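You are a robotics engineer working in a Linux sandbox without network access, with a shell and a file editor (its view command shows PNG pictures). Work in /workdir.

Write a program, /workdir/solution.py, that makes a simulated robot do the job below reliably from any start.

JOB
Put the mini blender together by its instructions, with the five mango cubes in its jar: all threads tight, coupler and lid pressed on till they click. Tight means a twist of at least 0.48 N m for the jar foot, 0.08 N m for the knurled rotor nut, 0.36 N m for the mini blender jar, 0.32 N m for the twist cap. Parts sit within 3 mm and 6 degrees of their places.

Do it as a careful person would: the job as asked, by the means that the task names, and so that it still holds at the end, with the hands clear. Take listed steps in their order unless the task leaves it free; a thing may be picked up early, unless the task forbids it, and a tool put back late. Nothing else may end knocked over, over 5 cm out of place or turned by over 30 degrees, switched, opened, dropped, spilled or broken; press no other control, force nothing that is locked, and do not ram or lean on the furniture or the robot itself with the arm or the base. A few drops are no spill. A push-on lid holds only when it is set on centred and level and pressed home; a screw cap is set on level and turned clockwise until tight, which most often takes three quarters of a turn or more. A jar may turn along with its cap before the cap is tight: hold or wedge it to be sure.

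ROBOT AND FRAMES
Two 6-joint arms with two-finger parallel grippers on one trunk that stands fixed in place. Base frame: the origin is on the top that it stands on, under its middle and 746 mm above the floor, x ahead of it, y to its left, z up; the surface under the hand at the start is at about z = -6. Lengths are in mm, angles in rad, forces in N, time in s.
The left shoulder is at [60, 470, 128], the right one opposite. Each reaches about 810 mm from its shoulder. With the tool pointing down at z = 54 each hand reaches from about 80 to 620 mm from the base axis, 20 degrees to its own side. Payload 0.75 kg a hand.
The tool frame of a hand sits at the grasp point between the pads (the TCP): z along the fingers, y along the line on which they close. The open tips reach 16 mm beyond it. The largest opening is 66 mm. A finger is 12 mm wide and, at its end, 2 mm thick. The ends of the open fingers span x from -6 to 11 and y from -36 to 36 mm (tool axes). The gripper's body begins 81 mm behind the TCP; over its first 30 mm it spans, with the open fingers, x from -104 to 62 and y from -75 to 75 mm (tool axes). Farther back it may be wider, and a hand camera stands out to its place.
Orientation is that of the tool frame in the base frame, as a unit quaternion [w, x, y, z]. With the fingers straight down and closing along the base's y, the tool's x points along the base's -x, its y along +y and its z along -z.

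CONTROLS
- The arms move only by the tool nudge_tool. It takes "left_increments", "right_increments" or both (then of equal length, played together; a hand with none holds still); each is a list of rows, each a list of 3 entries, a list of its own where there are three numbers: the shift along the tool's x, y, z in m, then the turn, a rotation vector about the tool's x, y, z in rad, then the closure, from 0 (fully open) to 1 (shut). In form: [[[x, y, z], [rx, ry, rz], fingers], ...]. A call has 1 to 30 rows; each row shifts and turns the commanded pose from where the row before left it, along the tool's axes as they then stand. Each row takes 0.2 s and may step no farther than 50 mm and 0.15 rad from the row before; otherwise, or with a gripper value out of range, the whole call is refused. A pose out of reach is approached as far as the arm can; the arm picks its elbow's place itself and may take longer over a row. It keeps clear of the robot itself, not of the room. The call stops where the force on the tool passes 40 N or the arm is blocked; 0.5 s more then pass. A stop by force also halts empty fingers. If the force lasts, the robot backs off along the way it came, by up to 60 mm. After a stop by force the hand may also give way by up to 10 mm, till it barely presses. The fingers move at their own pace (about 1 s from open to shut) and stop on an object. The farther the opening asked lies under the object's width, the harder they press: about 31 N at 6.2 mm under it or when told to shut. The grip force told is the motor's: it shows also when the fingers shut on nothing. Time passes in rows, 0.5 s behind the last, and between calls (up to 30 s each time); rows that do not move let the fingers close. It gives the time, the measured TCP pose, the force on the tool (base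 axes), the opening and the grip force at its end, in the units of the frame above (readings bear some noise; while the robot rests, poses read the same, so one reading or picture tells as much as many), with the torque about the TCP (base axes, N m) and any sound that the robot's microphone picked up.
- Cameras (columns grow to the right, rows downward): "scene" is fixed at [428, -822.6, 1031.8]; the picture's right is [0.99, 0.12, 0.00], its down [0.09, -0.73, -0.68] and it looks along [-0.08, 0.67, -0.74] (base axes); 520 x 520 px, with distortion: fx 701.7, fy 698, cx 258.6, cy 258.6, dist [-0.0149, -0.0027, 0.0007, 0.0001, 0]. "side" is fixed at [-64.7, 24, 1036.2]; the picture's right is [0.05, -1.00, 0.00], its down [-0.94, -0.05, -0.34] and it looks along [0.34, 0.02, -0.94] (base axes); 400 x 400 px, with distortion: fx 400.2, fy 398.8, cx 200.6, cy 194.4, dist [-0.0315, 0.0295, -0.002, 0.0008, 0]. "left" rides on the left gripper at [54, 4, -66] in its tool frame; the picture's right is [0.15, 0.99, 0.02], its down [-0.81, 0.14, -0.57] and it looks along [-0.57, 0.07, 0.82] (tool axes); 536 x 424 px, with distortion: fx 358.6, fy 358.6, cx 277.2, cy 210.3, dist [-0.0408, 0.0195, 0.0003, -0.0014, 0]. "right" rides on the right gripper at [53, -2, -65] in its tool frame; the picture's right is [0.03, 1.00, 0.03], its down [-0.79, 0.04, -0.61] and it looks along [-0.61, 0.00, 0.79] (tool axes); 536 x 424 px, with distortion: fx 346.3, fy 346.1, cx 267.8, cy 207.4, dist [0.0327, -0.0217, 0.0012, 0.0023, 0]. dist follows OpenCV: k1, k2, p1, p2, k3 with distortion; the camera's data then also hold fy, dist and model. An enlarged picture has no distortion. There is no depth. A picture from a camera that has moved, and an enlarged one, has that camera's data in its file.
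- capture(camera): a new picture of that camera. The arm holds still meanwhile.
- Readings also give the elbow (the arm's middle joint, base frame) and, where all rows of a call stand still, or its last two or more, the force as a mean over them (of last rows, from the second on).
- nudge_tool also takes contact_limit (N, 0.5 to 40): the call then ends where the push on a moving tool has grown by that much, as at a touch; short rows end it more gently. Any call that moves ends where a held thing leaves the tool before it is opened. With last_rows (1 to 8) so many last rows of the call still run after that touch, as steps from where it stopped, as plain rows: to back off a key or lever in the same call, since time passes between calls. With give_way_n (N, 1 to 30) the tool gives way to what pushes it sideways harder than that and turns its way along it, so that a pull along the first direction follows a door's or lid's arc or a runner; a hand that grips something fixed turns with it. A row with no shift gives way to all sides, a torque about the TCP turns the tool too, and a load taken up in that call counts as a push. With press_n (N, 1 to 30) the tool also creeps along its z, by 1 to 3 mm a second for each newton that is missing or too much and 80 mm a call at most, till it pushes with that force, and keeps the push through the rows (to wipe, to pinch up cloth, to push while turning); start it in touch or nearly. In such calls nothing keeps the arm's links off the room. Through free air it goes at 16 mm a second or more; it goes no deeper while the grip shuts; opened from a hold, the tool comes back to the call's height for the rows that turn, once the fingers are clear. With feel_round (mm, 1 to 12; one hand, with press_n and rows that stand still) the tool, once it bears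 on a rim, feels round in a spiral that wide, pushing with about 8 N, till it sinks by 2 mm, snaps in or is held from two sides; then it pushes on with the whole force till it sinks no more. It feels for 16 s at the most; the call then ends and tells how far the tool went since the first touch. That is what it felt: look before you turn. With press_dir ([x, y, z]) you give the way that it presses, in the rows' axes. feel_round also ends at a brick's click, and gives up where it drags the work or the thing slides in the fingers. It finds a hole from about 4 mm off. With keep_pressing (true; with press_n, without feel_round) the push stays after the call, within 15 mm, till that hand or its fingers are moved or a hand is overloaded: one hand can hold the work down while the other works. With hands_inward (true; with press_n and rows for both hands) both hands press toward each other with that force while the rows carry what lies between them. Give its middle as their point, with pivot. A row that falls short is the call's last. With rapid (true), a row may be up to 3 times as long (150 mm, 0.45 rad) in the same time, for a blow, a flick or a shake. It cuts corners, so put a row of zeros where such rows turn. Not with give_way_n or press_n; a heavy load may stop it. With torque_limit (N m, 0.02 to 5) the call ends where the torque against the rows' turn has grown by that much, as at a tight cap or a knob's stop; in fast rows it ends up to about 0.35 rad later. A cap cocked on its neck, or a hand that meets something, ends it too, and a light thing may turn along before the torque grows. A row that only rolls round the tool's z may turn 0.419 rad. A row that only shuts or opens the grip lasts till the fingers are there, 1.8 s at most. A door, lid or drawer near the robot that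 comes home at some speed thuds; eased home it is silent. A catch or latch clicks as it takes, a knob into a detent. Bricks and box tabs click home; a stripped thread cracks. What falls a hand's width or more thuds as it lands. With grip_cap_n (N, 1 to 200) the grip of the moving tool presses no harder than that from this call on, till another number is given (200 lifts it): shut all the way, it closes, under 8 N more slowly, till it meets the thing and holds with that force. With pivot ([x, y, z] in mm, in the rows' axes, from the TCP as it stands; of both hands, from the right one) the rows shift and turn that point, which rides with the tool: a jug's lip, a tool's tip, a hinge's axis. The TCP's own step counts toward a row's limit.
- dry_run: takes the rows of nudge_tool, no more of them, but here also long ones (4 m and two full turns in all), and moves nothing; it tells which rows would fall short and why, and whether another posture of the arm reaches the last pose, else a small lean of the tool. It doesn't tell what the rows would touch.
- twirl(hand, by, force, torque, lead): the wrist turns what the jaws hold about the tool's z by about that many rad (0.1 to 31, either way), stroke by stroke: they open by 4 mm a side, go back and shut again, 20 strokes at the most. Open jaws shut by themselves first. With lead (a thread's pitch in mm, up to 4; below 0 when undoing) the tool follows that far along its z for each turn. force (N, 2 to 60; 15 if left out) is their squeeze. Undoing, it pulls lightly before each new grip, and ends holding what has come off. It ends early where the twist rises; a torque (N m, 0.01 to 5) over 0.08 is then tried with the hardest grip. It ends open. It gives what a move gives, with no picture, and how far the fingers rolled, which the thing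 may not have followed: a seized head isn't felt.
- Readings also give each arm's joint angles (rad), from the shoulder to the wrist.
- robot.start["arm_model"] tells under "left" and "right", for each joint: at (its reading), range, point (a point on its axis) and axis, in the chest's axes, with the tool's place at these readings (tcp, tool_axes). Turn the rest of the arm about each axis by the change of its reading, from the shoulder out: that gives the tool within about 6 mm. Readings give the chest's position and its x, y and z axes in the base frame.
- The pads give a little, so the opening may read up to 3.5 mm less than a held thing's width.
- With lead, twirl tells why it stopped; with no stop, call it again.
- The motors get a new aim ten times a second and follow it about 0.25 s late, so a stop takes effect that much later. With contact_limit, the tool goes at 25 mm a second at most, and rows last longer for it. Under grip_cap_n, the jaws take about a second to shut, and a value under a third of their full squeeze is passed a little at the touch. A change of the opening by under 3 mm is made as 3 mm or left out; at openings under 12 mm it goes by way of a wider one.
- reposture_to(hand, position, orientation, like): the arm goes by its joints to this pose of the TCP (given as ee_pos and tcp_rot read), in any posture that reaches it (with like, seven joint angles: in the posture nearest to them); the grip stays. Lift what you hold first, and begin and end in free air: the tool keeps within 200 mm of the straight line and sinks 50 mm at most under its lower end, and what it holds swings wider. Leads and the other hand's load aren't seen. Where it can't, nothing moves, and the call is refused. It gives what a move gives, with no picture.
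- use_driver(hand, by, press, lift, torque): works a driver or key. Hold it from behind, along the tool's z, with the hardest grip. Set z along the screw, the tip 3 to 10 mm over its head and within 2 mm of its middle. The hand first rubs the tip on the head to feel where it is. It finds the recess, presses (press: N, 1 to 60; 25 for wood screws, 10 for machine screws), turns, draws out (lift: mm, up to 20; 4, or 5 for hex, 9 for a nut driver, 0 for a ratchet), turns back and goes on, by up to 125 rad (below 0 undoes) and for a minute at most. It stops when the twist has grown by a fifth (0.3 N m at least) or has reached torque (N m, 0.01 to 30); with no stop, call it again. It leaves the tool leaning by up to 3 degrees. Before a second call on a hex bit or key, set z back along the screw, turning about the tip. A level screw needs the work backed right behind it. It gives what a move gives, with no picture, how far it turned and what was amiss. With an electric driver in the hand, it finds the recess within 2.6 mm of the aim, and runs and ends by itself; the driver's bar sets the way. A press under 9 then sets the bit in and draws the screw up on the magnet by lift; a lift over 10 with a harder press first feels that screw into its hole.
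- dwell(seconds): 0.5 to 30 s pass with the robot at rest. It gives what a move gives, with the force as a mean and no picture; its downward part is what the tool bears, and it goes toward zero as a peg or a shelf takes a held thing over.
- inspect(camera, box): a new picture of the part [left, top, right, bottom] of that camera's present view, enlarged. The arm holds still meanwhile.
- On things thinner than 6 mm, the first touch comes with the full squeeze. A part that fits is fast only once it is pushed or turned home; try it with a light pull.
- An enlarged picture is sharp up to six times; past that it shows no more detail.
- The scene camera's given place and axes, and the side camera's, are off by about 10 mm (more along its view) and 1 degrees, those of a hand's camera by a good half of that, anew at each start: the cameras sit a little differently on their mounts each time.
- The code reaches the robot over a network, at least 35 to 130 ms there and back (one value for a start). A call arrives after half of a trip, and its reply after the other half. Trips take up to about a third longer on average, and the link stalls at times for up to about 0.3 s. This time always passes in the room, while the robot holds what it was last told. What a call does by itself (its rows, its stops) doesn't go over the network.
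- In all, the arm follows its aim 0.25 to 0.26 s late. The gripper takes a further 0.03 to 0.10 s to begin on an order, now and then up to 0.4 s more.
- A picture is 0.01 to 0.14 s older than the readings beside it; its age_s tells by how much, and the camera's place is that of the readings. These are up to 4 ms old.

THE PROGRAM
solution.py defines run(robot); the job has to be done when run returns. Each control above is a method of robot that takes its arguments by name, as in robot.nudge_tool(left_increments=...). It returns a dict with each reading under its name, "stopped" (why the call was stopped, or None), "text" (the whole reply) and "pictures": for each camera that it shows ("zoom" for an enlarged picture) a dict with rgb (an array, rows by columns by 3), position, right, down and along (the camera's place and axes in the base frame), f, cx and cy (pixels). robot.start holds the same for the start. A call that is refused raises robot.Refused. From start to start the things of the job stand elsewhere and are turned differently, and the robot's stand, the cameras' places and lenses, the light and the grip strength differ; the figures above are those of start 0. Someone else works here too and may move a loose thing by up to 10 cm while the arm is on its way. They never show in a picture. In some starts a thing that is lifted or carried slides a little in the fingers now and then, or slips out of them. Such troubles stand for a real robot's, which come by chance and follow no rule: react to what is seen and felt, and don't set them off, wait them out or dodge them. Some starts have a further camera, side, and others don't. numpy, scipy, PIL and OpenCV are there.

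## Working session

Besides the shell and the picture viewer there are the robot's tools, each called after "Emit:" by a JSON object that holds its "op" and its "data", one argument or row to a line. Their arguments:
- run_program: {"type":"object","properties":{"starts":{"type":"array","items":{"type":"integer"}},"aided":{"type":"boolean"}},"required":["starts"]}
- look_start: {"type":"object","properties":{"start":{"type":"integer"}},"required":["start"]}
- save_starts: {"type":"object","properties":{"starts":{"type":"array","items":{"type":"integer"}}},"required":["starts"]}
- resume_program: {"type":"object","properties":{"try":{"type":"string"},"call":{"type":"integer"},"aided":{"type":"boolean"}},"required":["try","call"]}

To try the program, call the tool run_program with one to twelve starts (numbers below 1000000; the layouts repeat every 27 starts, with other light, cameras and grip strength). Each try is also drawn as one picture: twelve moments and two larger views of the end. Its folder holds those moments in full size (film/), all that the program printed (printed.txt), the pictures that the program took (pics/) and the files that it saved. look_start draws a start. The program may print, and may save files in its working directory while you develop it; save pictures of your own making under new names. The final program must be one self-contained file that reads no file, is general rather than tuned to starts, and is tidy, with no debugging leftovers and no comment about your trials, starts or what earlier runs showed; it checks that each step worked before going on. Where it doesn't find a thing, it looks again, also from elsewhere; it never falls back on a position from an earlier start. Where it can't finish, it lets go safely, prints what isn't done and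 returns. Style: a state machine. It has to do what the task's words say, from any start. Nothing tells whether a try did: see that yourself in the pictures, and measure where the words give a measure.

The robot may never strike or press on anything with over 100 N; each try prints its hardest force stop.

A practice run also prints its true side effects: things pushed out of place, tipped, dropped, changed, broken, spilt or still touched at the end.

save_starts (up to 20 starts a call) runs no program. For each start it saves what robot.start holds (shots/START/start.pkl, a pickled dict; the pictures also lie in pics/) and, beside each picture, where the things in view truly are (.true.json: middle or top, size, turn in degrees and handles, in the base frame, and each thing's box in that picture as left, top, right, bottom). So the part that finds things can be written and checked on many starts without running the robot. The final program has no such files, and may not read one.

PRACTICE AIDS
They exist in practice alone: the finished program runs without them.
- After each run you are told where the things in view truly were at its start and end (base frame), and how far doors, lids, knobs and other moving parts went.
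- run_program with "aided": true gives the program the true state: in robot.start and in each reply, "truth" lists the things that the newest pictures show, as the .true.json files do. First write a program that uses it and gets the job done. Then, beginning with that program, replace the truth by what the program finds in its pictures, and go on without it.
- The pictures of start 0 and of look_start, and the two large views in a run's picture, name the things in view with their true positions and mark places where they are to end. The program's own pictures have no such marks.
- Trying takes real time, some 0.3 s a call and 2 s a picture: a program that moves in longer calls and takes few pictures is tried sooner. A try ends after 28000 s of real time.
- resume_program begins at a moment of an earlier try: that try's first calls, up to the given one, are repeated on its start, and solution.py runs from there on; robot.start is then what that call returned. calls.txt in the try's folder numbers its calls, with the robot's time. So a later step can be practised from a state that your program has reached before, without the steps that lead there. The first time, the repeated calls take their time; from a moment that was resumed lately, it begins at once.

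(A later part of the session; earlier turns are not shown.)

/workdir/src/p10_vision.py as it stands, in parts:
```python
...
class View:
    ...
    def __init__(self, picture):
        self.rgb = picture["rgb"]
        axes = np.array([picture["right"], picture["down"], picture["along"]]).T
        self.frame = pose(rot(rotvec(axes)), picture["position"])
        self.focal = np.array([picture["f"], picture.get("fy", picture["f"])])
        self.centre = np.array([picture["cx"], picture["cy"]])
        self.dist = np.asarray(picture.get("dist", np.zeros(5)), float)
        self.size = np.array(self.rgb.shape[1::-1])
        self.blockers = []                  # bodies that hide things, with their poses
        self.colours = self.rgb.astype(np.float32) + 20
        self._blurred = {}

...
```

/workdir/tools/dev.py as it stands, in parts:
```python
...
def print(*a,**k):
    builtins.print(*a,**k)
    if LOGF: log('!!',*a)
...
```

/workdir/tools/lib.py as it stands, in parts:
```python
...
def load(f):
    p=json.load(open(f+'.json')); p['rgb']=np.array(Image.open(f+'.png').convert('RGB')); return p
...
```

View /tmp/a.png

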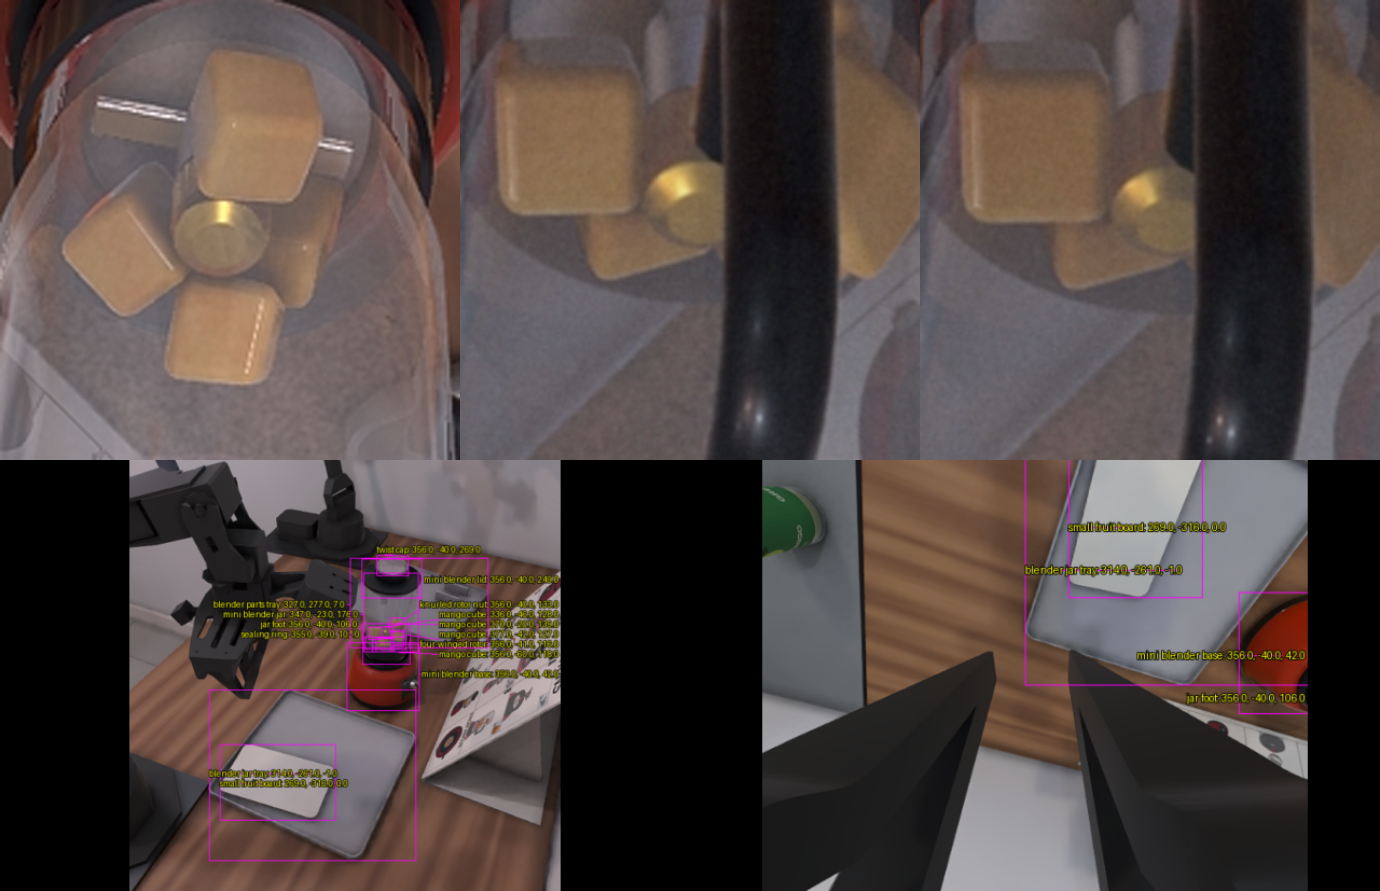

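```bash
cd /workdir; python3 - <<'E'
import json,cv2,numpy as np
out=[]
P=np.array([[356,-60,118],[377,-42,127],[370,-20,139],[336,-46,128],[356,-40,141]],float)
for n,c,nut in ((958,(0.52,0.42),(221,245)),(970,(0.58,0.22),None)):
    im=cv2.imread(f'runs/067_start204/pics/{n}_zoom.png'); h,w=im.shape[:2]
    j=json.load(open(f'runs/067_start204/pics/{n}_zoom.json'))
    r=int(0.21*min(h,w)); y,x=int(c[1]*h),int(c[0]*w)
    cr=cv2.resize(im[y-r:y+r,x-r:x+r],(460,460),interpolation=cv2.INTER_CUBIC)
    if nut:
        d=P-np.array(j['position']); z=d@np.array(j['along'])
        u=np.c_[j['cx']+j['f']*(d@np.array(j['right']))/z,j['cy']+j['f']*(d@np.array(j['down']))/z]*460/(2*r)
        u+=np.array(nut)-u[-1]
        for k,p in enumerate(u[:4]): cv2.circle(cr,tuple(p.astype(int).tolist()),5,(255,0,0),-1); cv2.putText(cr,str(int(P[k,2])),tuple((p+8).astype(int).tolist()),0,0.6,(255,0,0),2)
    out.append(cr)
im=cv2.imread('runs/067_start204/film/'+sorted(__import__('os').listdir('runs/067_start204/film'))[-1]); print(im.shape)
out.append(cv2.resize(im[170:250,270:350],(460,460),interpolation=cv2.INTER_CUBIC))
cv2.imwrite('/tmp/a.png',np.hstack(out))
E
```

```text
(400, 640, 3)
```

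View /tmp/a.png

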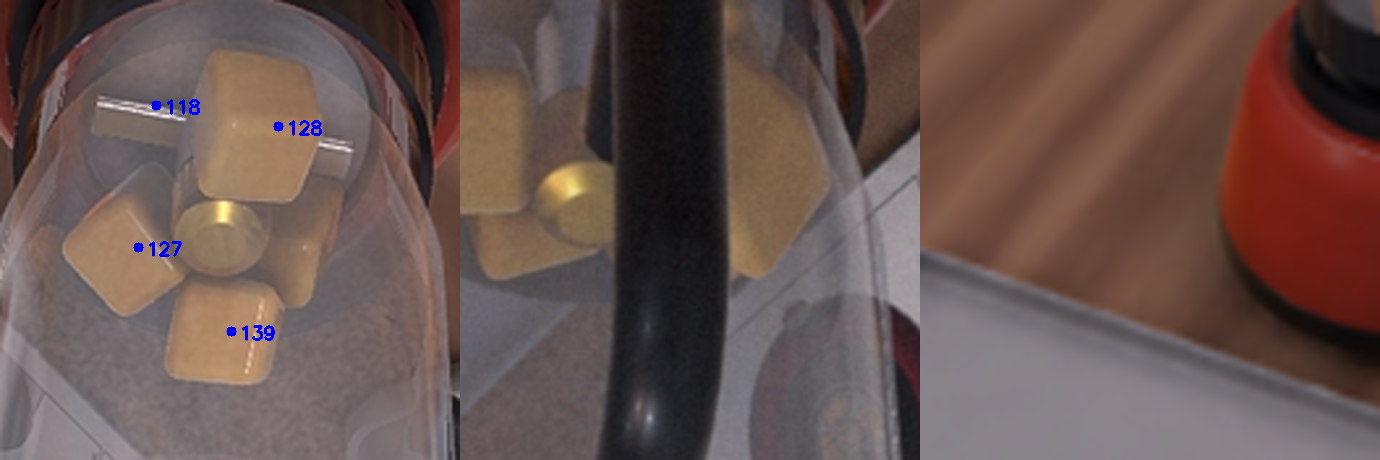

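Emit:
{"op": "run_program", "data": {
  "starts": [212,213,214,215,216,217,218,219,220,221,222,223]
}}

```text
start 212: the program ran to its end; ended at 2013 s after 1124 calls; force stops 0; side effects: none; picture: runs/068_start212/film.png
truly, at the start (base frame, mm): mini blender base middle [379.0, 25.0, 47.0], turned -20.0 degrees; four-winged rotor middle [352.0, 334.0, 10.0], turned -26.0 degrees; sealing ring middle [467.0, 309.0, 28.0], turned 80.0 degrees; mango cube middle [353.0, -287.0, 20.0], turned 66.0 degrees; mango cube middle [301.0, -288.0, 20.0], turned -49.0 degrees; mango cube middle [359.0, 247.0, 13.0], turned -150.0 degrees; mango cube middle [299.0, -332.0, 20.0], turned -94.0 degrees; mango cube middle [138.0, -322.0, 9.0], turned -142.0 degrees; drive coupler middle [291.0, 193.0, 10.0], turned 67.0 degrees; jar foot middle [440.0, 191.0, 28.0], turned 64.0 degrees; knurled rotor nut middle [355.0, -330.0, 18.0], turned 108.0 degrees; mini blender jar middle [411.0, -213.0, 68.0], turned -78.0 degrees; mini blender lid middle [287.0, -179.0, 18.0], turned 145.0 degrees; twist cap middle [419.0, -326.0, 16.0], turned -138.0 degrees; blender jar tray middle [338.0, -261.0, 5.0], turned -95.0 degrees; small fruit board middle [286.0, -308.0, 6.0], turned -88.0 degrees
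truly, at the end (base frame, mm): mini blender base middle [366.0, 21.0, 47.0], turned -33.0 degrees; four-winged rotor middle [366.0, 21.0, 120.0], turned 62.0 degrees; sealing ring middle [366.0, 22.0, 111.0], turned -136.0 degrees; mango cube middle [357.0, 40.0, 124.0], turned 97.0 degrees; mango cube middle [375.0, 3.0, 122.0], turned 39.0 degrees; mango cube middle [382.0, 3.0, 143.0], turned -140.0 degrees; mango cube middle [376.0, 40.0, 139.0], turned -117.0 degrees; mango cube middle [387.0, 24.0, 125.0], turned -157.0 degrees; drive coupler middle [366.0, 21.0, 92.0], turned 172.0 degrees; jar foot middle [366.0, 21.0, 110.0], turned -170.0 degrees; knurled rotor nut middle [366.0, 21.0, 136.0], turned 12.0 degrees; mini blender jar middle [361.0, 39.0, 178.0], turned 105.0 degrees; mini blender lid middle [366.0, 21.0, 250.0], turned -67.0 degrees; twist cap middle [366.0, 21.0, 269.0], turned 180.0 degrees; small fruit board middle [286.0, -308.0, 6.0], turned -88.0 degrees; green mango bottle middle [305.0, -622.0, 77.0], turned 13.0 degrees
twist cap, pick: the fingers missed it
The blender is together.

start 213: the program ran to its end; ended at 1861 s after 980 calls; force stops 0; side effects: none; picture: runs/068_start213/film.png
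truly, at the start (base frame, mm): mini blender base middle [356.0, 20.0, 47.0], turned 53.0 degrees; four-winged rotor middle [268.0, 392.0, 10.0], turned -107.0 degrees; sealing ring middle [427.0, 373.0, 29.0], turned 84.0 degrees; mango cube middle [273.0, -300.0, 20.0], turned 92.0 degrees; mango cube middle [272.0, 300.0, 13.0], turned -132.0 degrees; mango cube middle [320.0, -320.0, 20.0], turned 114.0 degrees; mango cube middle [315.0, -264.0, 20.0], turned -151.0 degrees; mango cube middle [165.0, -270.0, 9.0], turned 180.0 degrees; drive coupler middle [263.0, 223.0, 10.0], turned -163.0 degrees; jar foot middle [432.0, 263.0, 28.0], turned -129.0 degrees; knurled rotor nut middle [283.0, -251.0, 17.0], turned 131.0 degrees; mini blender jar middle [428.0, -180.0, 68.0], turned -61.0 degrees; mini blender lid middle [286.0, -165.0, 17.0], turned -102.0 degrees; twist cap middle [456.0, -290.0, 15.0], turned -175.0 degrees; small fruit board middle [313.0, -287.0, 5.0], turned 91.0 degrees; blender jar tray middle [358.0, -224.0, 4.0], turned -89.0 degrees
truly, at the end (base frame, mm): mini blender base middle [351.0, 21.0, 47.0], turned 44.0 degrees; four-winged rotor middle [351.0, 21.0, 120.0], turned 32.0 degrees; sealing ring middle [351.0, 21.0, 111.0], turned -116.0 degrees; mango cube middle [353.0, 42.0, 124.0], turned -177.0 degrees; mango cube middle [349.0, 0.0, 122.0], turned 31.0 degrees; mango cube middle [368.0, 34.0, 141.0], turned 123.0 degrees; mango cube middle [331.0, 28.0, 121.0], turned -115.0 degrees; mango cube middle [370.0, 15.0, 129.0], turned -90.0 degrees; drive coupler middle [351.0, 21.0, 93.0], turned -40.0 degrees; jar foot middle [351.0, 21.0, 111.0], turned -90.0 degrees; knurled rotor nut middle [351.0, 21.0, 137.0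], turned 109.0 degrees; mini blender jar middle [346.0, 39.0, 180.0], turned 108.0 degrees; mini blender lid middle [351.0, 21.0, 252.0], turned 38.0 degrees; twist cap middle [351.0, 21.0, 272.0], turned -153.0 degrees; blender parts tray middle [347.0, 316.0, 12.0], turned -91.0 degrees; small fruit board middle [314.0, -287.0, 5.0], turned 91.0 degrees
jar foot, place: stopped in row 5 (left hand): the held thing left the tool; the commanded pose is now the measured one
The blender is together.

start 214: the program ran to its end; ended at 1902 s after 981 calls; force stops 0; side effects: none; picture: runs/068_start214/film.png
truly, at the start (base frame, mm): mini blender base middle [357.0, 54.0, 43.0], turned -85.0 degrees; four-winged rotor middle [298.0, 403.0, 6.0], turned 63.0 degrees; sealing ring middle [462.0, 352.0, 25.0], turned 74.0 degrees; mango cube middle [203.0, -303.0, 16.0], turned 167.0 degrees; mango cube middle [326.0, 287.0, 9.0], turned 66.0 degrees; mango cube middle [245.0, -329.0, 16.0], turned -46.0 degrees; mango cube middle [260.0, -281.0, 16.0], turned -49.0 degrees; mango cube middle [318.0, -283.0, 16.0], turned 16.0 degrees; drive coupler middle [287.0, 237.0, 6.0], turned 22.0 degrees; jar foot middle [441.0, 263.0, 24.0], turned 102.0 degrees; knurled rotor nut middle [221.0, -263.0, 14.0], turned 179.0 degrees; mini blender jar middle [389.0, -191.0, 65.0], turned -125.0 degrees; mini blender lid middle [253.0, -158.0, 14.0], turned -149.0 degrees; twist cap middle [407.0, -307.0, 12.0], turned -82.0 degrees; blender jar tray middle [319.0, -231.0, 2.0], turned -96.0 degrees; small fruit board middle [258.0, -298.0, 2.0], turned 85.0 degrees
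truly, at the end (base frame, mm): mini blender base middle [357.0, 53.0, 43.0], turned -86.0 degrees; four-winged rotor middle [357.0, 54.0, 116.0], turned -130.0 degrees; sealing ring middle [357.0, 54.0, 107.0], turned -119.0 degrees; mango cube middle [376.0, 52.0, 119.0], turned 58.0 degrees; mango cube middle [361.0, 32.0, 120.0], turned 23.0 degrees; mango cube middle [363.0, 72.0, 131.0], turned -36.0 degrees; mango cube middle [341.0, 68.0, 121.0], turned 164.0 degrees; mango cube middle [382.0, 52.0, 138.0], turned 6.0 degrees; drive coupler middle [357.0, 53.0, 89.0], turned 140.0 degrees; jar foot middle [357.0, 53.0, 106.0], turned -109.0 degrees; knurled rotor nut middle [357.0, 53.0, 133.0], turned -16.0 degrees; mini blender jar middle [370.0, 68.0, 175.0], turned 48.0 degrees; mini blender lid middle [357.0, 53.0, 247.0], turned 112.0 degrees; twist cap middle [357.0, 53.0, 267.0], turned 26.0 degrees; green mango bottle middle [305.0, -609.0, 73.0], turned -18.0 degrees; blender parts tray middle [378.0, 309.0, 8.0], turned -99.0 degrees
jar, lower: it does not go in
lid, lower: it does not go in
The blender is together.

start 215: the program ran to its end; ended at 1674 s after 884 calls; force stops 0; side effects: none; picture: runs/068_start215/film.png
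truly, at the start (base frame, mm): mini blender base middle [326.0, 58.0, 42.0], turned -136.0 degrees; four-winged rotor middle [337.0, 414.0, 6.0], turned 177.0 degrees; sealing ring middle [465.0, 374.0, 25.0], turned 92.0 degrees; mango cube middle [339.0, -241.0, 17.0], turned 96.0 degrees; mango cube middle [318.0, -287.0, 17.0], turned 116.0 degrees; mango cube middle [269.0, -241.0, 17.0], turned 159.0 degrees; mango cube middle [258.0, -295.0, 17.0], turned 37.0 degrees; mango cube middle [137.0, -268.0, 5.0], turned 41.0 degrees; drive coupler middle [258.0, 271.0, 6.0], turned 10.0 degrees; jar foot middle [433.0, 280.0, 23.0], turned -117.0 degrees; knurled rotor nut middle [323.0, 296.0, 7.0], turned -31.0 degrees; mini blender jar middle [416.0, -177.0, 63.0], turned -42.0 degrees; mini blender lid middle [265.0, -166.0, 14.0], turned -80.0 degrees; twist cap middle [410.0, -283.0, 12.0], turned 166.0 degrees; blender jar tray middle [328.0, -217.0, 2.0], turned -94.0 degrees; small fruit board middle [276.0, -279.0, 3.0], turned -88.0 degrees
truly, at the end (base frame, mm): mini blender base middle [323.0, 58.0, 42.0], turned -145.0 degrees; four-winged rotor middle [323.0, 57.0, 112.0], turned 76.0 degrees; sealing ring middle [323.0, 59.0, 104.0], turned -106.0 degrees; mango cube middle [343.0, 66.0, 115.0], turned 38.0 degrees; mango cube middle [332.0, 76.0, 131.0], turned 131.0 degrees; mango cube middle [325.0, 85.0, 147.0], turned 167.0 degrees; mango cube middle [311.0, 73.0, 116.0], turned 107.0 degrees; mango cube middle [342.0, 47.0, 127.0], turned -62.0 degrees; drive coupler middle [323.0, 58.0, 86.0], turned 120.0 degrees; jar foot middle [323.0, 58.0, 103.0], turned 62.0 degrees; knurled rotor nut middle [323.0, 58.0, 128.0], turned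 -63.0 degrees; mini blender jar middle [316.0, 75.0, 170.0], turned 114.0 degrees; mini blender lid middle [323.0, 58.0, 239.0], turned 10.0 degrees; twist cap middle [323.0, 58.0, 258.0], turned -146.0 degrees; blender parts tray middle [381.0, 329.0, 9.0], turned -99.0 degrees; small fruit board middle [276.0, -279.0, 3.0], turned -88.0 degrees
rotor nut, lower: it does not go in
rotor nut, lower: it does not go in
The blender is together.

start 216: the program ran to its end; ended at 2151 s after 1121 calls; force stops 0; side effects: none; picture: runs/068_start216/film.png
truly, at the start (base frame, mm): mini blender base middle [422.0, 70.0, 44.0], turned 29.0 degrees; four-winged rotor middle [278.0, 427.0, 6.0], turned -37.0 degrees; sealing ring middle [397.0, 428.0, 24.0], turned 96.0 degrees; mango cube middle [245.0, -271.0, 17.0], turned 174.0 degrees; mango cube middle [261.0, -228.0, 17.0], turned -22.0 degrees; mango cube middle [324.0, -269.0, 17.0], turned -99.0 degrees; mango cube middle [320.0, -225.0, 17.0], turned 128.0 degrees; mango cube middle [175.0, -216.0, 5.0], turned -157.0 degrees; drive coupler middle [232.0, 281.0, 6.0], turned 69.0 degrees; jar foot middle [385.0, 316.0, 24.0], turned 12.0 degrees; knurled rotor nut middle [266.0, 364.0, 6.0], turned -156.0 degrees; mini blender jar middle [442.0, -147.0, 65.0], turned -52.0 degrees; mini blender lid middle [290.0, -126.0, 14.0], turned -42.0 degrees; twist cap middle [440.0, -245.0, 12.0], turned -26.0 degrees; small fruit board middle [310.0, -244.0, 2.0], turned 91.0 degrees; blender jar tray middle [358.0, -182.0, 1.0], turned -89.0 degrees
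truly, at the end (base frame, mm): mini blender base middle [419.0, 71.0, 44.0], turned 24.0 degrees; four-winged rotor middle [418.0, 70.0, 118.0], turned -136.0 degrees; sealing ring middle [419.0, 71.0, 109.0], turned -109.0 degrees; mango cube middle [439.0, 69.0, 120.0], turned 81.0 degrees; mango cube middle [433.0, 89.0, 136.0], turned 23.0 degrees; mango cube middle [414.0, 93.0, 142.0], turned -2.0 degrees; mango cube middle [416.0, 91.0, 120.0], turned 164.0 degrees; mango cube middle [441.0, 60.0, 141.0], turned 104.0 degrees; drive coupler middle [419.0, 71.0, 90.0], turned 170.0 degrees; jar foot middle [419.0, 71.0, 108.0], turned 112.0 degrees; knurled rotor nut middle [419.0, 71.0, 135.0], turned -45.0 degrees; mini blender jar middle [415.0, 90.0, 178.0], turned 100.0 degrees; mini blender lid middle [419.0, 71.0, 251.0], turned 48.0 degrees; twist cap middle [419.0, 71.0, 271.0], turned 10.0 degrees; green mango bottle middle [403.0, -551.0, 64.0], turned 48.0 degrees; blender parts tray middle [330.0, 363.0, 8.0], turned -84.0 degrees
rotor nut, tighten: stopped in row 1 (left hand): the held thing left the tool; the commanded pose is now the measured one
The blender is together.

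start 217: the program ran to its end; ended at 1701 s after 844 calls; force stops 0; side effects: none; picture: runs/068_start217/film.png
truly, at the start (base frame, mm): mini blender base middle [315.0, 88.0, 43.0], turned 100.0 degrees; four-winged rotor middle [282.0, 394.0, 7.0], turned -156.0 degrees; sealing ring middle [429.0, 393.0, 24.0], turned 77.0 degrees; mango cube middle [279.0, -289.0, 17.0], turned -31.0 degrees; mango cube middle [315.0, 331.0, 9.0], turned 89.0 degrees; mango cube middle [326.0, -282.0, 17.0], turned -90.0 degrees; mango cube middle [280.0, -250.0, 17.0], turned -104.0 degrees; mango cube middle [152.0, -254.0, 5.0], turned 67.0 degrees; drive coupler middle [270.0, 253.0, 7.0], turned 90.0 degrees; jar foot middle [436.0, 268.0, 24.0], turned 10.0 degrees; knurled rotor nut middle [340.0, -232.0, 15.0], turned 108.0 degrees; mini blender jar middle [450.0, -186.0, 63.0], turned 136.0 degrees; mini blender lid middle [294.0, -135.0, 14.0], turned -166.0 degrees; twist cap middle [448.0, -309.0, 12.0], turned 149.0 degrees; blender jar tray middle [366.0, -203.0, 2.0], turned -91.0 degrees; small fruit board middle [320.0, -270.0, 3.0], turned 89.0 degrees
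truly, at the end (base frame, mm): mini blender base middle [315.0, 88.0, 43.0], turned 98.0 degrees; four-winged rotor middle [315.0, 87.0, 114.0], turned -167.0 degrees; sealing ring middle [315.0, 88.0, 105.0], turned 62.0 degrees; mango cube middle [298.0, 101.0, 117.0], turned -136.0 degrees; mango cube middle [300.0, 73.0, 125.0], turned 121.0 degrees; mango cube middle [310.0, 107.0, 137.0], turned -31.0 degrees; mango cube middle [334.0, 100.0, 132.0], turned -138.0 degrees; mango cube middle [323.0, 106.0, 116.0], turned 154.0 degrees; drive coupler middle [315.0, 88.0, 87.0], turned -152.0 degrees; jar foot middle [315.0, 88.0, 104.0], turned 24.0 degrees; knurled rotor nut middle [315.0, 88.0, 130.0], turned 147.0 degrees; mini blender jar middle [328.0, 75.0, 171.0], turned -47.0 degrees; mini blender lid middle [315.0, 88.0, 241.0], turned -91.0 degrees; twist cap middle [315.0, 88.0, 260.0], turned -153.0 degrees; blender parts tray middle [354.0, 338.0, 9.0], turned -91.0 degrees; small fruit board middle [320.0, -270.0, 3.0], turned 89.0 degrees
The blender is together.

start 218: the program ran to its end; ended at 1700 s after 905 calls; force stops 0; side effects: none; picture: runs/068_start218/film.png
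truly, at the start (base frame, mm): mini blender base middle [383.0, 36.0, 46.0], turned -122.0 degrees; four-winged rotor middle [336.0, 348.0, 10.0], turned 140.0 degrees; sealing ring middle [473.0, 309.0, 28.0], turned 89.0 degrees; mango cube middle [204.0, -379.0, 21.0], turned 5.0 degrees; mango cube middle [327.0, 252.0, 13.0], turned 51.0 degrees; mango cube middle [244.0, -374.0, 21.0], turned -95.0 degrees; mango cube middle [251.0, -333.0, 21.0], turned 21.0 degrees; mango cube middle [308.0, -319.0, 21.0], turned 49.0 degrees; drive coupler middle [302.0, 215.0, 10.0], turned -88.0 degrees; jar foot middle [444.0, 194.0, 27.0], turned -132.0 degrees; knurled rotor nut middle [211.0, -341.0, 18.0], turned -56.0 degrees; mini blender jar middle [357.0, -191.0, 66.0], turned -40.0 degrees; mini blender lid middle [212.0, -224.0, 18.0], turned -12.0 degrees; twist cap middle [406.0, -323.0, 16.0], turned -115.0 degrees; mini blender leaflet middle [613.0, -44.0, 133.0], turned -99.0 degrees; blender parts tray middle [396.0, 261.0, 12.0], turned -95.0 degrees
truly, at the end (base frame, mm): mini blender base middle [378.0, 36.0, 46.0], turned -128.0 degrees; four-winged rotor middle [377.0, 35.0, 116.0], turned -114.0 degrees; sealing ring middle [377.0, 37.0, 107.0], turned -119.0 degrees; mango cube middle [389.0, 61.0, 152.0], turned 60.0 degrees; mango cube middle [386.0, 18.0, 120.0], turned 45.0 degrees; mango cube middle [390.0, 54.0, 134.0], turned -32.0 degrees; mango cube middle [368.0, 54.0, 118.0], turned 33.0 degrees; mango cube middle [398.0, 41.0, 118.0], turned 33.0 degrees; drive coupler middle [378.0, 36.0, 89.0], turned 44.0 degrees; jar foot middle [378.0, 36.0, 106.0], turned 2.0 degrees; knurled rotor nut middle [378.0, 36.0, 132.0],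 turned -107.0 degrees; mini blender jar middle [361.0, 45.0, 172.0], turned 152.0 degrees; mini blender lid middle [378.0, 36.0, 241.0], turned 93.0 degrees; twist cap middle [378.0, 36.0, 260.0], turned 23.0 degrees; small fruit board middle [260.0, -344.0, 7.0], turned 105.0 degrees; blender jar tray middle [290.0, -271.0, 6.0], turned -75.0 degrees
The blender is together.

start 219: the program ran to its end; ended at 2014 s after 1029 calls; force stops 0; side effects: none; picture: runs/068_start219/film.png
truly, at the start (base frame, mm): mini blender base middle [307.0, -11.0, 47.0], turned -145.0 degrees; four-winged rotor middle [330.0, 305.0, 10.0], turned -21.0 degrees; sealing ring middle [460.0, 300.0, 28.0], turned -99.0 degrees; mango cube middle [208.0, -372.0, 20.0], turned 134.0 degrees; mango cube middle [213.0, -319.0, 20.0], turned -100.0 degrees; mango cube middle [250.0, -325.0, 20.0], turned 141.0 degrees; mango cube middle [346.0, 231.0, 13.0], turned 60.0 degrees; mango cube middle [134.0, -294.0, 9.0], turned -112.0 degrees; drive coupler middle [277.0, 179.0, 10.0], turned -81.0 degrees; jar foot middle [444.0, 186.0, 28.0], turned -114.0 degrees; knurled rotor nut middle [268.0, -368.0, 18.0], turned 135.0 degrees; mini blender jar middle [414.0, -249.0, 68.0], turned -54.0 degrees; mini blender lid middle [253.0, -226.0, 18.0], turned 175.0 degrees; twist cap middle [410.0, -371.0, 16.0], turned 161.0 degrees; blender jar tray middle [319.0, -279.0, 5.0], turned -95.0 degrees; small fruit board middle [260.0, -349.0, 6.0], turned 84.0 degrees
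truly, at the end (base frame, mm): mini blender base middle [305.0, -14.0, 47.0], turned -152.0 degrees; four-winged rotor middle [305.0, -14.0, 119.0], turned 99.0 degrees; sealing ring middle [305.0, -13.0, 110.0], turned 176.0 degrees; mango cube middle [326.0, -11.0, 143.0], turned 144.0 degrees; mango cube middle [319.0, 2.0, 122.0], turned -36.0 degrees; mango cube middle [321.0, -26.0, 121.0], turned -127.0 degrees; mango cube middle [312.0, -33.0, 138.0], turned 35.0 degrees; mango cube middle [307.0, 8.0, 138.0], turned -120.0 degrees; jar foot middle [305.0, -14.0, 109.0], turned 155.0 degrees; knurled rotor nut middle [305.0, -14.0, 135.0], turned -112.0 degrees; mini blender jar middle [286.0, -14.0, 177.0], turned -178.0 degrees; mini blender lid middle [305.0, -14.0, 248.0], turned 66.0 degrees; twist cap middle [305.0, -14.0, 267.0], turned -136.0 degrees; small fruit board middle [259.0, -349.0, 6.0], turned 84.0 degrees; blender jar tray middle [319.0, -279.0, 5.0], turned -95.0 degrees; blender parts tray middle [381.0, 252.0, 12.0], turned -95.0 degrees
sealing ring, place: stopped in row 11 (left hand): the held thing left the tool; the commanded pose is now the measured one
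twist cap, place: stopped in row 24 (right hand): the held thing left the tool; the commanded pose is now the measured one
The blender is together.

start 220: the program ran to its end; ended at 1706 s after 874 calls; force stops 0; side effects: none; picture: runs/068_start220/film.png
truly, at the start (base frame, mm): mini blender base middle [367.0, 54.0, 45.0], turned 142.0 degrees; four-winged rotor middle [276.0, 364.0, 9.0], turned 63.0 degrees; sealing ring middle [425.0, 350.0, 27.0], turned 87.0 degrees; mango cube middle [178.0, -322.0, 20.0], turned 114.0 degrees; mango cube middle [189.0, -271.0, 20.0], turned -19.0 degrees; mango cube middle [291.0, 307.0, 12.0], turned 146.0 degrees; mango cube middle [256.0, -261.0, 20.0], turned -109.0 degrees; mango cube middle [111.0, -240.0, 8.0], turned -8.0 degrees; drive coupler middle [261.0, 248.0, 9.0], turned 179.0 degrees; jar foot middle [414.0, 219.0, 26.0], turned 54.0 degrees; knurled rotor nut middle [255.0, -327.0, 18.0], turned 129.0 degrees; mini blender jar middle [380.0, -181.0, 66.0], turned -38.0 degrees; mini blender lid middle [244.0, -162.0, 17.0], turned -122.0 degrees; twist cap middle [367.0, -327.0, 15.0], turned -75.0 degrees; blender jar tray middle [300.0, -233.0, 5.0], turned -93.0 degrees; small fruit board middle [248.0, -296.0, 6.0], turned 87.0 degrees
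truly, at the end (base frame, mm): mini blender base middle [366.0, 54.0, 45.0], turned 142.0 degrees; four-winged rotor middle [366.0, 54.0, 116.0], turned 66.0 degrees; sealing ring middle [366.0, 53.0, 107.0], turned -117.0 degrees; mango cube middle [383.0, 64.0, 128.0], turned 145.0 degrees; mango cube middle [354.0, 71.0, 121.0], turned 43.0 degrees; mango cube middle [375.0, 34.0, 119.0], turned -148.0 degrees; mango cube middle [387.0, 45.0, 136.0], turned -102.0 degrees; mango cube middle [366.0, 76.0, 136.0], turned -96.0 degrees; drive coupler middle [366.0, 54.0, 89.0], turned 110.0 degrees; jar foot middle [366.0, 54.0, 106.0], turned -168.0 degrees; knurled rotor nut middle [366.0, 54.0, 132.0], turned 60.0 degrees; mini blender jar middle [358.0, 70.0, 173.0], turned 116.0 degrees; mini blender lid middle [366.0, 54.0, 243.0], turned 139.0 degrees; twist cap middle [366.0, 54.0, 262.0], turned 23.0 degrees; blender parts tray middle [345.0, 300.0, 11.0], turned -97.0 degrees; small fruit board middle [248.0, -296.0, 6.0], turned 87.0 degrees
The blender is together.

start 221: the program ran to its end; ended at 1774 s after 917 calls; force stops 0; side effects: none; picture: runs/068_start221/film.png
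truly, at the start (base frame, mm): mini blender base middle [353.0, 67.0, 43.0], turned -34.0 degrees; four-winged rotor middle [258.0, 418.0, 6.0], turned -77.0 degrees; sealing ring middle [405.0, 414.0, 25.0], turned -80.0 degrees; mango cube middle [292.0, 325.0, 9.0], turned 36.0 degrees; mango cube middle [409.0, -270.0, 16.0], turned 19.0 degrees; mango cube middle [367.0, -223.0, 16.0], turned 30.0 degrees; mango cube middle [362.0, -277.0, 16.0], turned 114.0 degrees; mango cube middle [220.0, -314.0, 5.0], turned 29.0 degrees; drive coupler middle [233.0, 288.0, 6.0], turned 5.0 degrees; jar foot middle [428.0, 300.0, 24.0], turned 7.0 degrees; knurled rotor nut middle [427.0, -237.0, 14.0], turned 168.0 degrees; mini blender jar middle [463.0, -123.0, 65.0], turned -178.0 degrees; mini blender lid middle [331.0, -143.0, 14.0], turned 45.0 degrees; twist cap middle [502.0, -247.0, 12.0], turned 164.0 degrees; blender jar tray middle [398.0, -189.0, 1.0], turned -80.0 degrees; blender parts tray middle [331.0, 348.0, 8.0], turned -84.0 degrees
truly, at the end (base frame, mm): mini blender base middle [342.0, 66.0, 43.0], turned -45.0 degrees; four-winged rotor middle [342.0, 65.0, 117.0], turned -146.0 degrees; sealing ring middle [342.0, 66.0, 108.0], turned 82.0 degrees; mango cube middle [362.0, 56.0, 119.0], turned 44.0 degrees; mango cube middle [358.0, 79.0, 135.0], turned -33.0 degrees; mango cube middle [332.0, 89.0, 141.0], turned 43.0 degrees; mango cube middle [323.0, 72.0, 129.0], turned 60.0 degrees; mango cube middle [342.0, 85.0, 119.0], turned -156.0 degrees; drive coupler middle [342.0, 66.0, 89.0], turned 105.0 degrees; jar foot middle [342.0, 66.0, 107.0], turned 121.0 degrees; knurled rotor nut middle [342.0, 66.0, 134.0], turned 5.0 degrees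; mini blender jar middle [358.0, 55.0, 177.0], turned -34.0 degrees; mini blender lid middle [342.0, 66.0, 249.0], turned 167.0 degrees; twist cap middle [342.0, 66.0, 269.0], turned -156.0 degrees; blender parts tray middle [331.0, 348.0, 8.0], turned -84.0 degrees; ripe mango bottle middle [327.0, -587.0, 66.0], turned 1.0 degrees
The blender is together.

start 222: the program ran to its end; ended at 1631 s after 876 calls; force stops 0; side effects: none; picture: runs/068_start222/film.png
truly, at the start (base frame, mm): mini blender base middle [320.0, 39.0, 39.0], turned -45.0 degrees; four-winged rotor middle [260.0, 377.0, 4.0], turned -42.0 degrees; sealing ring middle [418.0, 368.0, 23.0], turned -85.0 degrees; mango cube middle [217.0, -328.0, 14.0], turned 137.0 degrees; mango cube middle [223.0, -293.0, 14.0], turned 110.0 degrees; mango cube middle [289.0, -336.0, 14.0], turned 76.0 degrees; mango cube middle [293.0, -275.0, 14.0], turned -15.0 degrees; mango cube middle [353.0, -311.0, 14.0], turned 72.0 degrees; drive coupler middle [240.0, 268.0, 4.0], turned -106.0 degrees; jar foot middle [372.0, 259.0, 21.0], turned -3.0 degrees; knurled rotor nut middle [276.0, 333.0, 4.0], turned 126.0 degrees; mini blender jar middle [389.0, -186.0, 59.0], turned 115.0 degrees; mini blender lid middle [255.0, -165.0, 11.0], turned -62.0 degrees; twist cap middle [401.0, -297.0, 9.0], turned 79.0 degrees; blender jar tray middle [331.0, -236.0, -1.0], turned -88.0 degrees; small fruit board middle [284.0, -302.0, 0.0], turned 92.0 degrees
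truly, at the end (base frame, mm): mini blender base middle [325.0, 39.0, 39.0], turned -52.0 degrees; four-winged rotor middle [324.0, 38.0, 108.0], turned -10.0 degrees; sealing ring middle [324.0, 39.0, 100.0], turned 82.0 degrees; mango cube middle [339.0, 51.0, 111.0], turned 140.0 degrees; mango cube middle [307.0, 53.0, 133.0], turned 55.0 degrees; mango cube middle [344.0, 44.0, 131.0], turned 45.0 degrees; mango cube middle [306.0, 37.0, 122.0], turned -179.0 degrees; mango cube middle [325.0, 60.0, 121.0], turned 64.0 degrees; drive coupler middle [325.0, 39.0, 82.0], turned -176.0 degrees; jar foot middle [325.0, 39.0, 99.0], turned 111.0 degrees; knurled rotor nut middle [325.0, 39.0, 123.0], turned 73.0 degrees; mini blender jar middle [332.0, 22.0, 164.0], turned -67.0 degrees; mini blender lid middle [325.0, 39.0, 232.0], turned -139.0 degrees; twist cap middle [325.0, 39.0, 251.0], turned 35.0 degrees; blender parts tray middle [334.0, 318.0, 7.0], turned -97.0 degrees; small fruit board middle [284.0, -302.0, 0.0], turned 92.0 degrees
rotor, lower: it does not go in
rotor nut, pick: it is not where it was
The blender is together.

start 223: the program ran to its end; ended at 1754 s after 895 calls; force stops 0; side effects: none; picture: runs/068_start223/film.png
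truly, at the start (base frame, mm): mini blender base middle [294.0, -11.0, 39.0], turned 177.0 degrees; four-winged rotor middle [276.0, 337.0, 2.0], turned 75.0 degrees; sealing ring middle [427.0, 283.0, 20.0], turned 52.0 degrees; mango cube middle [159.0, -295.0, 12.0], turned 159.0 degrees; mango cube middle [176.0, -244.0, 12.0], turned -73.0 degrees; mango cube middle [216.0, -302.0, 12.0], turned 142.0 degrees; mango cube middle [225.0, -244.0, 12.0], turned -2.0 degrees; mango cube middle [54.0, -276.0, 1.0], turned -156.0 degrees; drive coupler middle [250.0, 180.0, 2.0], turned -131.0 degrees; jar foot middle [408.0, 184.0, 19.0], turned -74.0 degrees; knurled rotor nut middle [263.0, 254.0, 2.0], turned -76.0 degrees; mini blender jar middle [354.0, -190.0, 60.0], turned 122.0 degrees; mini blender lid middle [209.0, -168.0, 10.0], turned 120.0 degrees; twist cap middle [342.0, -320.0, 8.0], turned 164.0 degrees; mini blender leaflet middle [547.0, -38.0, 114.0], turned -99.0 degrees; blender jar tray middle [263.0, -228.0, -3.0], turned -95.0 degrees
truly, at the end (base frame, mm): mini blender base middle [295.0, -13.0, 39.0], turned 172.0 degrees; four-winged rotor middle [294.0, -13.0, 111.0], turned -172.0 degrees; sealing ring middle [294.0, -13.0, 102.0], turned -178.0 degrees; mango cube middle [309.0, -27.0, 135.0], turned -167.0 degrees; mango cube middle [285.0, 10.0, 135.0], turned -169.0 degrees; mango cube middle [291.0, 8.0, 116.0], turned -72.0 degrees; mango cube middle [274.0, -15.0, 125.0], turned -83.0 degrees; mango cube middle [312.0, -3.0, 126.0], turned 136.0 degrees; jar foot middle [295.0, -13.0, 101.0], turned 47.0 degrees; knurled rotor nut middle [295.0, -13.0, 127.0], turned 169.0 degrees; mini blender jar middle [299.0, 6.0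, 170.0], turned 75.0 degrees; mini blender lid middle [295.0, -13.0, 241.0], turned -129.0 degrees; twist cap middle [295.0, -13.0, 261.0], turned -138.0 degrees; small fruit board middle [211.0, -283.0, -2.0], turned 85.0 degrees; blender parts tray middle [341.0, 243.0, 4.0], turned -103.0 degrees; blender jar tray middle [263.0, -228.0, -3.0], turned -95.0 degrees
rotor nut, place: stopped in row 5 (left hand): the held thing left the tool; the commanded pose is now the measured one
The blender is together.
```

View /workdir/runs/068_start219/film.png

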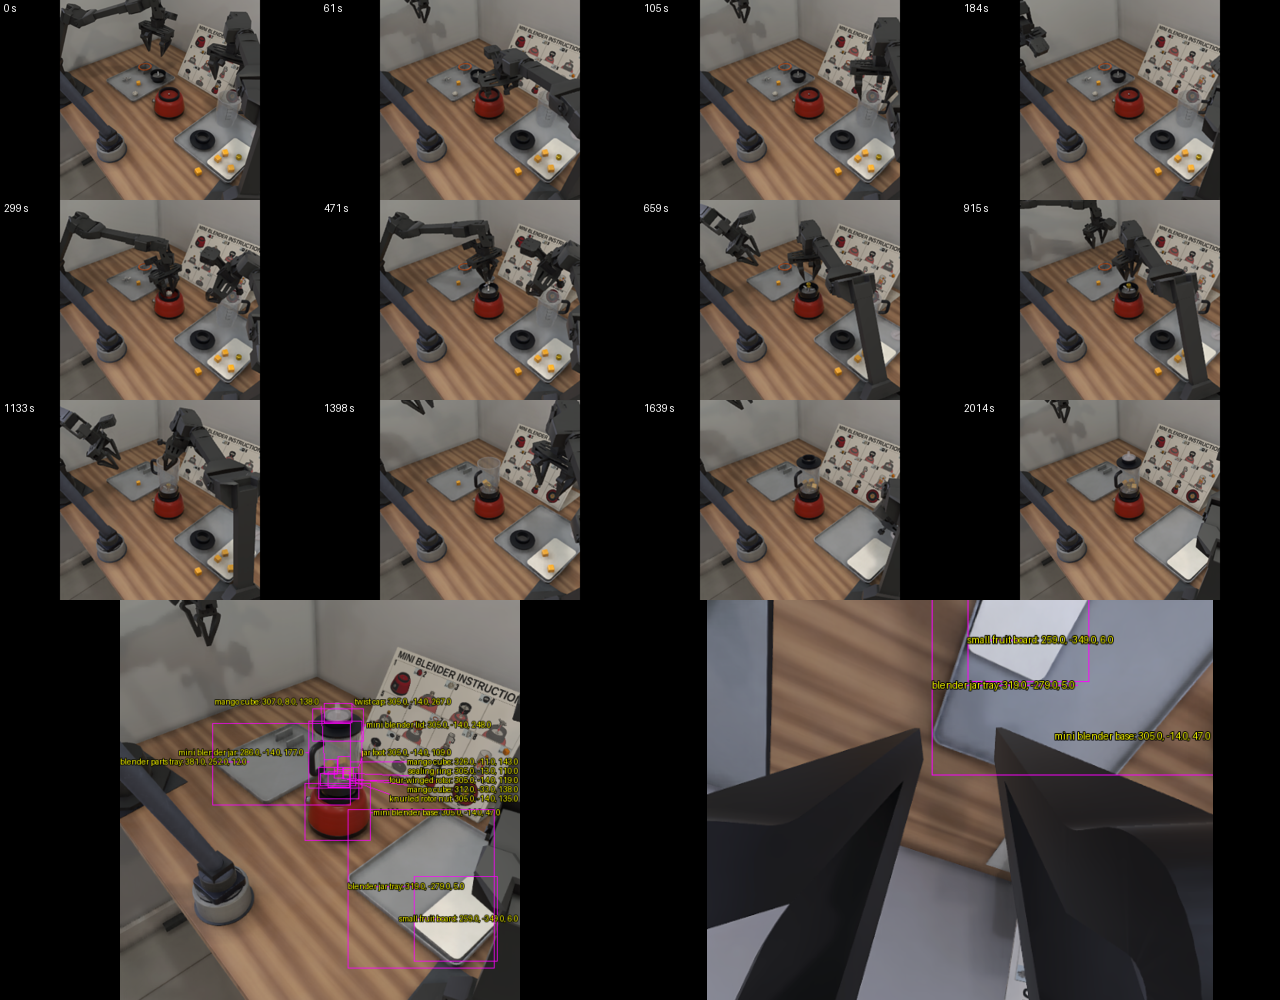

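```bash
cd /workdir; cmp solution.py runs/068_start223/solution.py && echo same; awk 'length>120' solution.py | wc -l; grep -n -i -E 'trial|start [0-9]|run [0-9]|debug|todo|earlier|truth|aided|layout|open\(|imwrite|\.save' solution.py; grep -n '^import\|^from' solution.py; sed -n 1,30p solution.py; grep -n 'print(' solution.py
```

```text
same
0
988:                trial = np.linalg.lstsq(rates * fewer, miss, rcond=None)[0]
989:                if way[joint] * self.side[joint] < 0 and np.linalg.norm(rates @ trial - miss) < 0.6:
990:                    moving, way = fewer, trial
1523:        """How much (up to 1) the fingers would stand as in an earlier try, where a tray's rim may have been."""
2:from copy import copy
3:from functools import lru_cache
4:from itertools import product
5:from typing import NamedTuple
7:import cv2
8:import numpy as np
9:from scipy.linalg import block_diag
10:from scipy.spatial import ConvexHull
11:from scipy.spatial.transform import Rotation
"""Assemble the mini blender with two arms, guided by the hand cameras."""
from copy import copy
from functools import lru_cache
from itertools import product
from typing import NamedTuple

import cv2
import numpy as np
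from scipy.linalg import block_diag
from scipy.spatial import ConvexHull
from scipy.spatial.transform import Rotation

HANDS = ("left", "right")
X_AXIS, Y_AXIS, UP = np.eye(3)


# ---------------------------------------------------------------- geometry (mm, rad)

def rot(vector):
    return Rotation.from_rotvec(np.asarray(vector, float)).as_matrix()


def rotvec(matrix):
    return Rotation.from_matrix(matrix).as_rotvec()


def unit(vector):
    return vector / (np.linalg.norm(vector, axis=-1, keepdims=True) + 1e-12)


1385:    def may_be_print(self, place):
1408:        thing.score -= 2 * DISTRUST * (part.girth < 15 and self.may_be_print(thing.place))
1686:                print(f"{self.part.name}, {state.__name__}: {trouble}")
1870:            print("A cube that slipped over the jar is nowhere on the table; it is taken to have fallen in.")
2104:                print(f"Taking the hands away: {trouble}")
2105:        print("Not done: " + ", ".join(part.name for part in self.to_do) if self.to_do else "The blender is together.")
```

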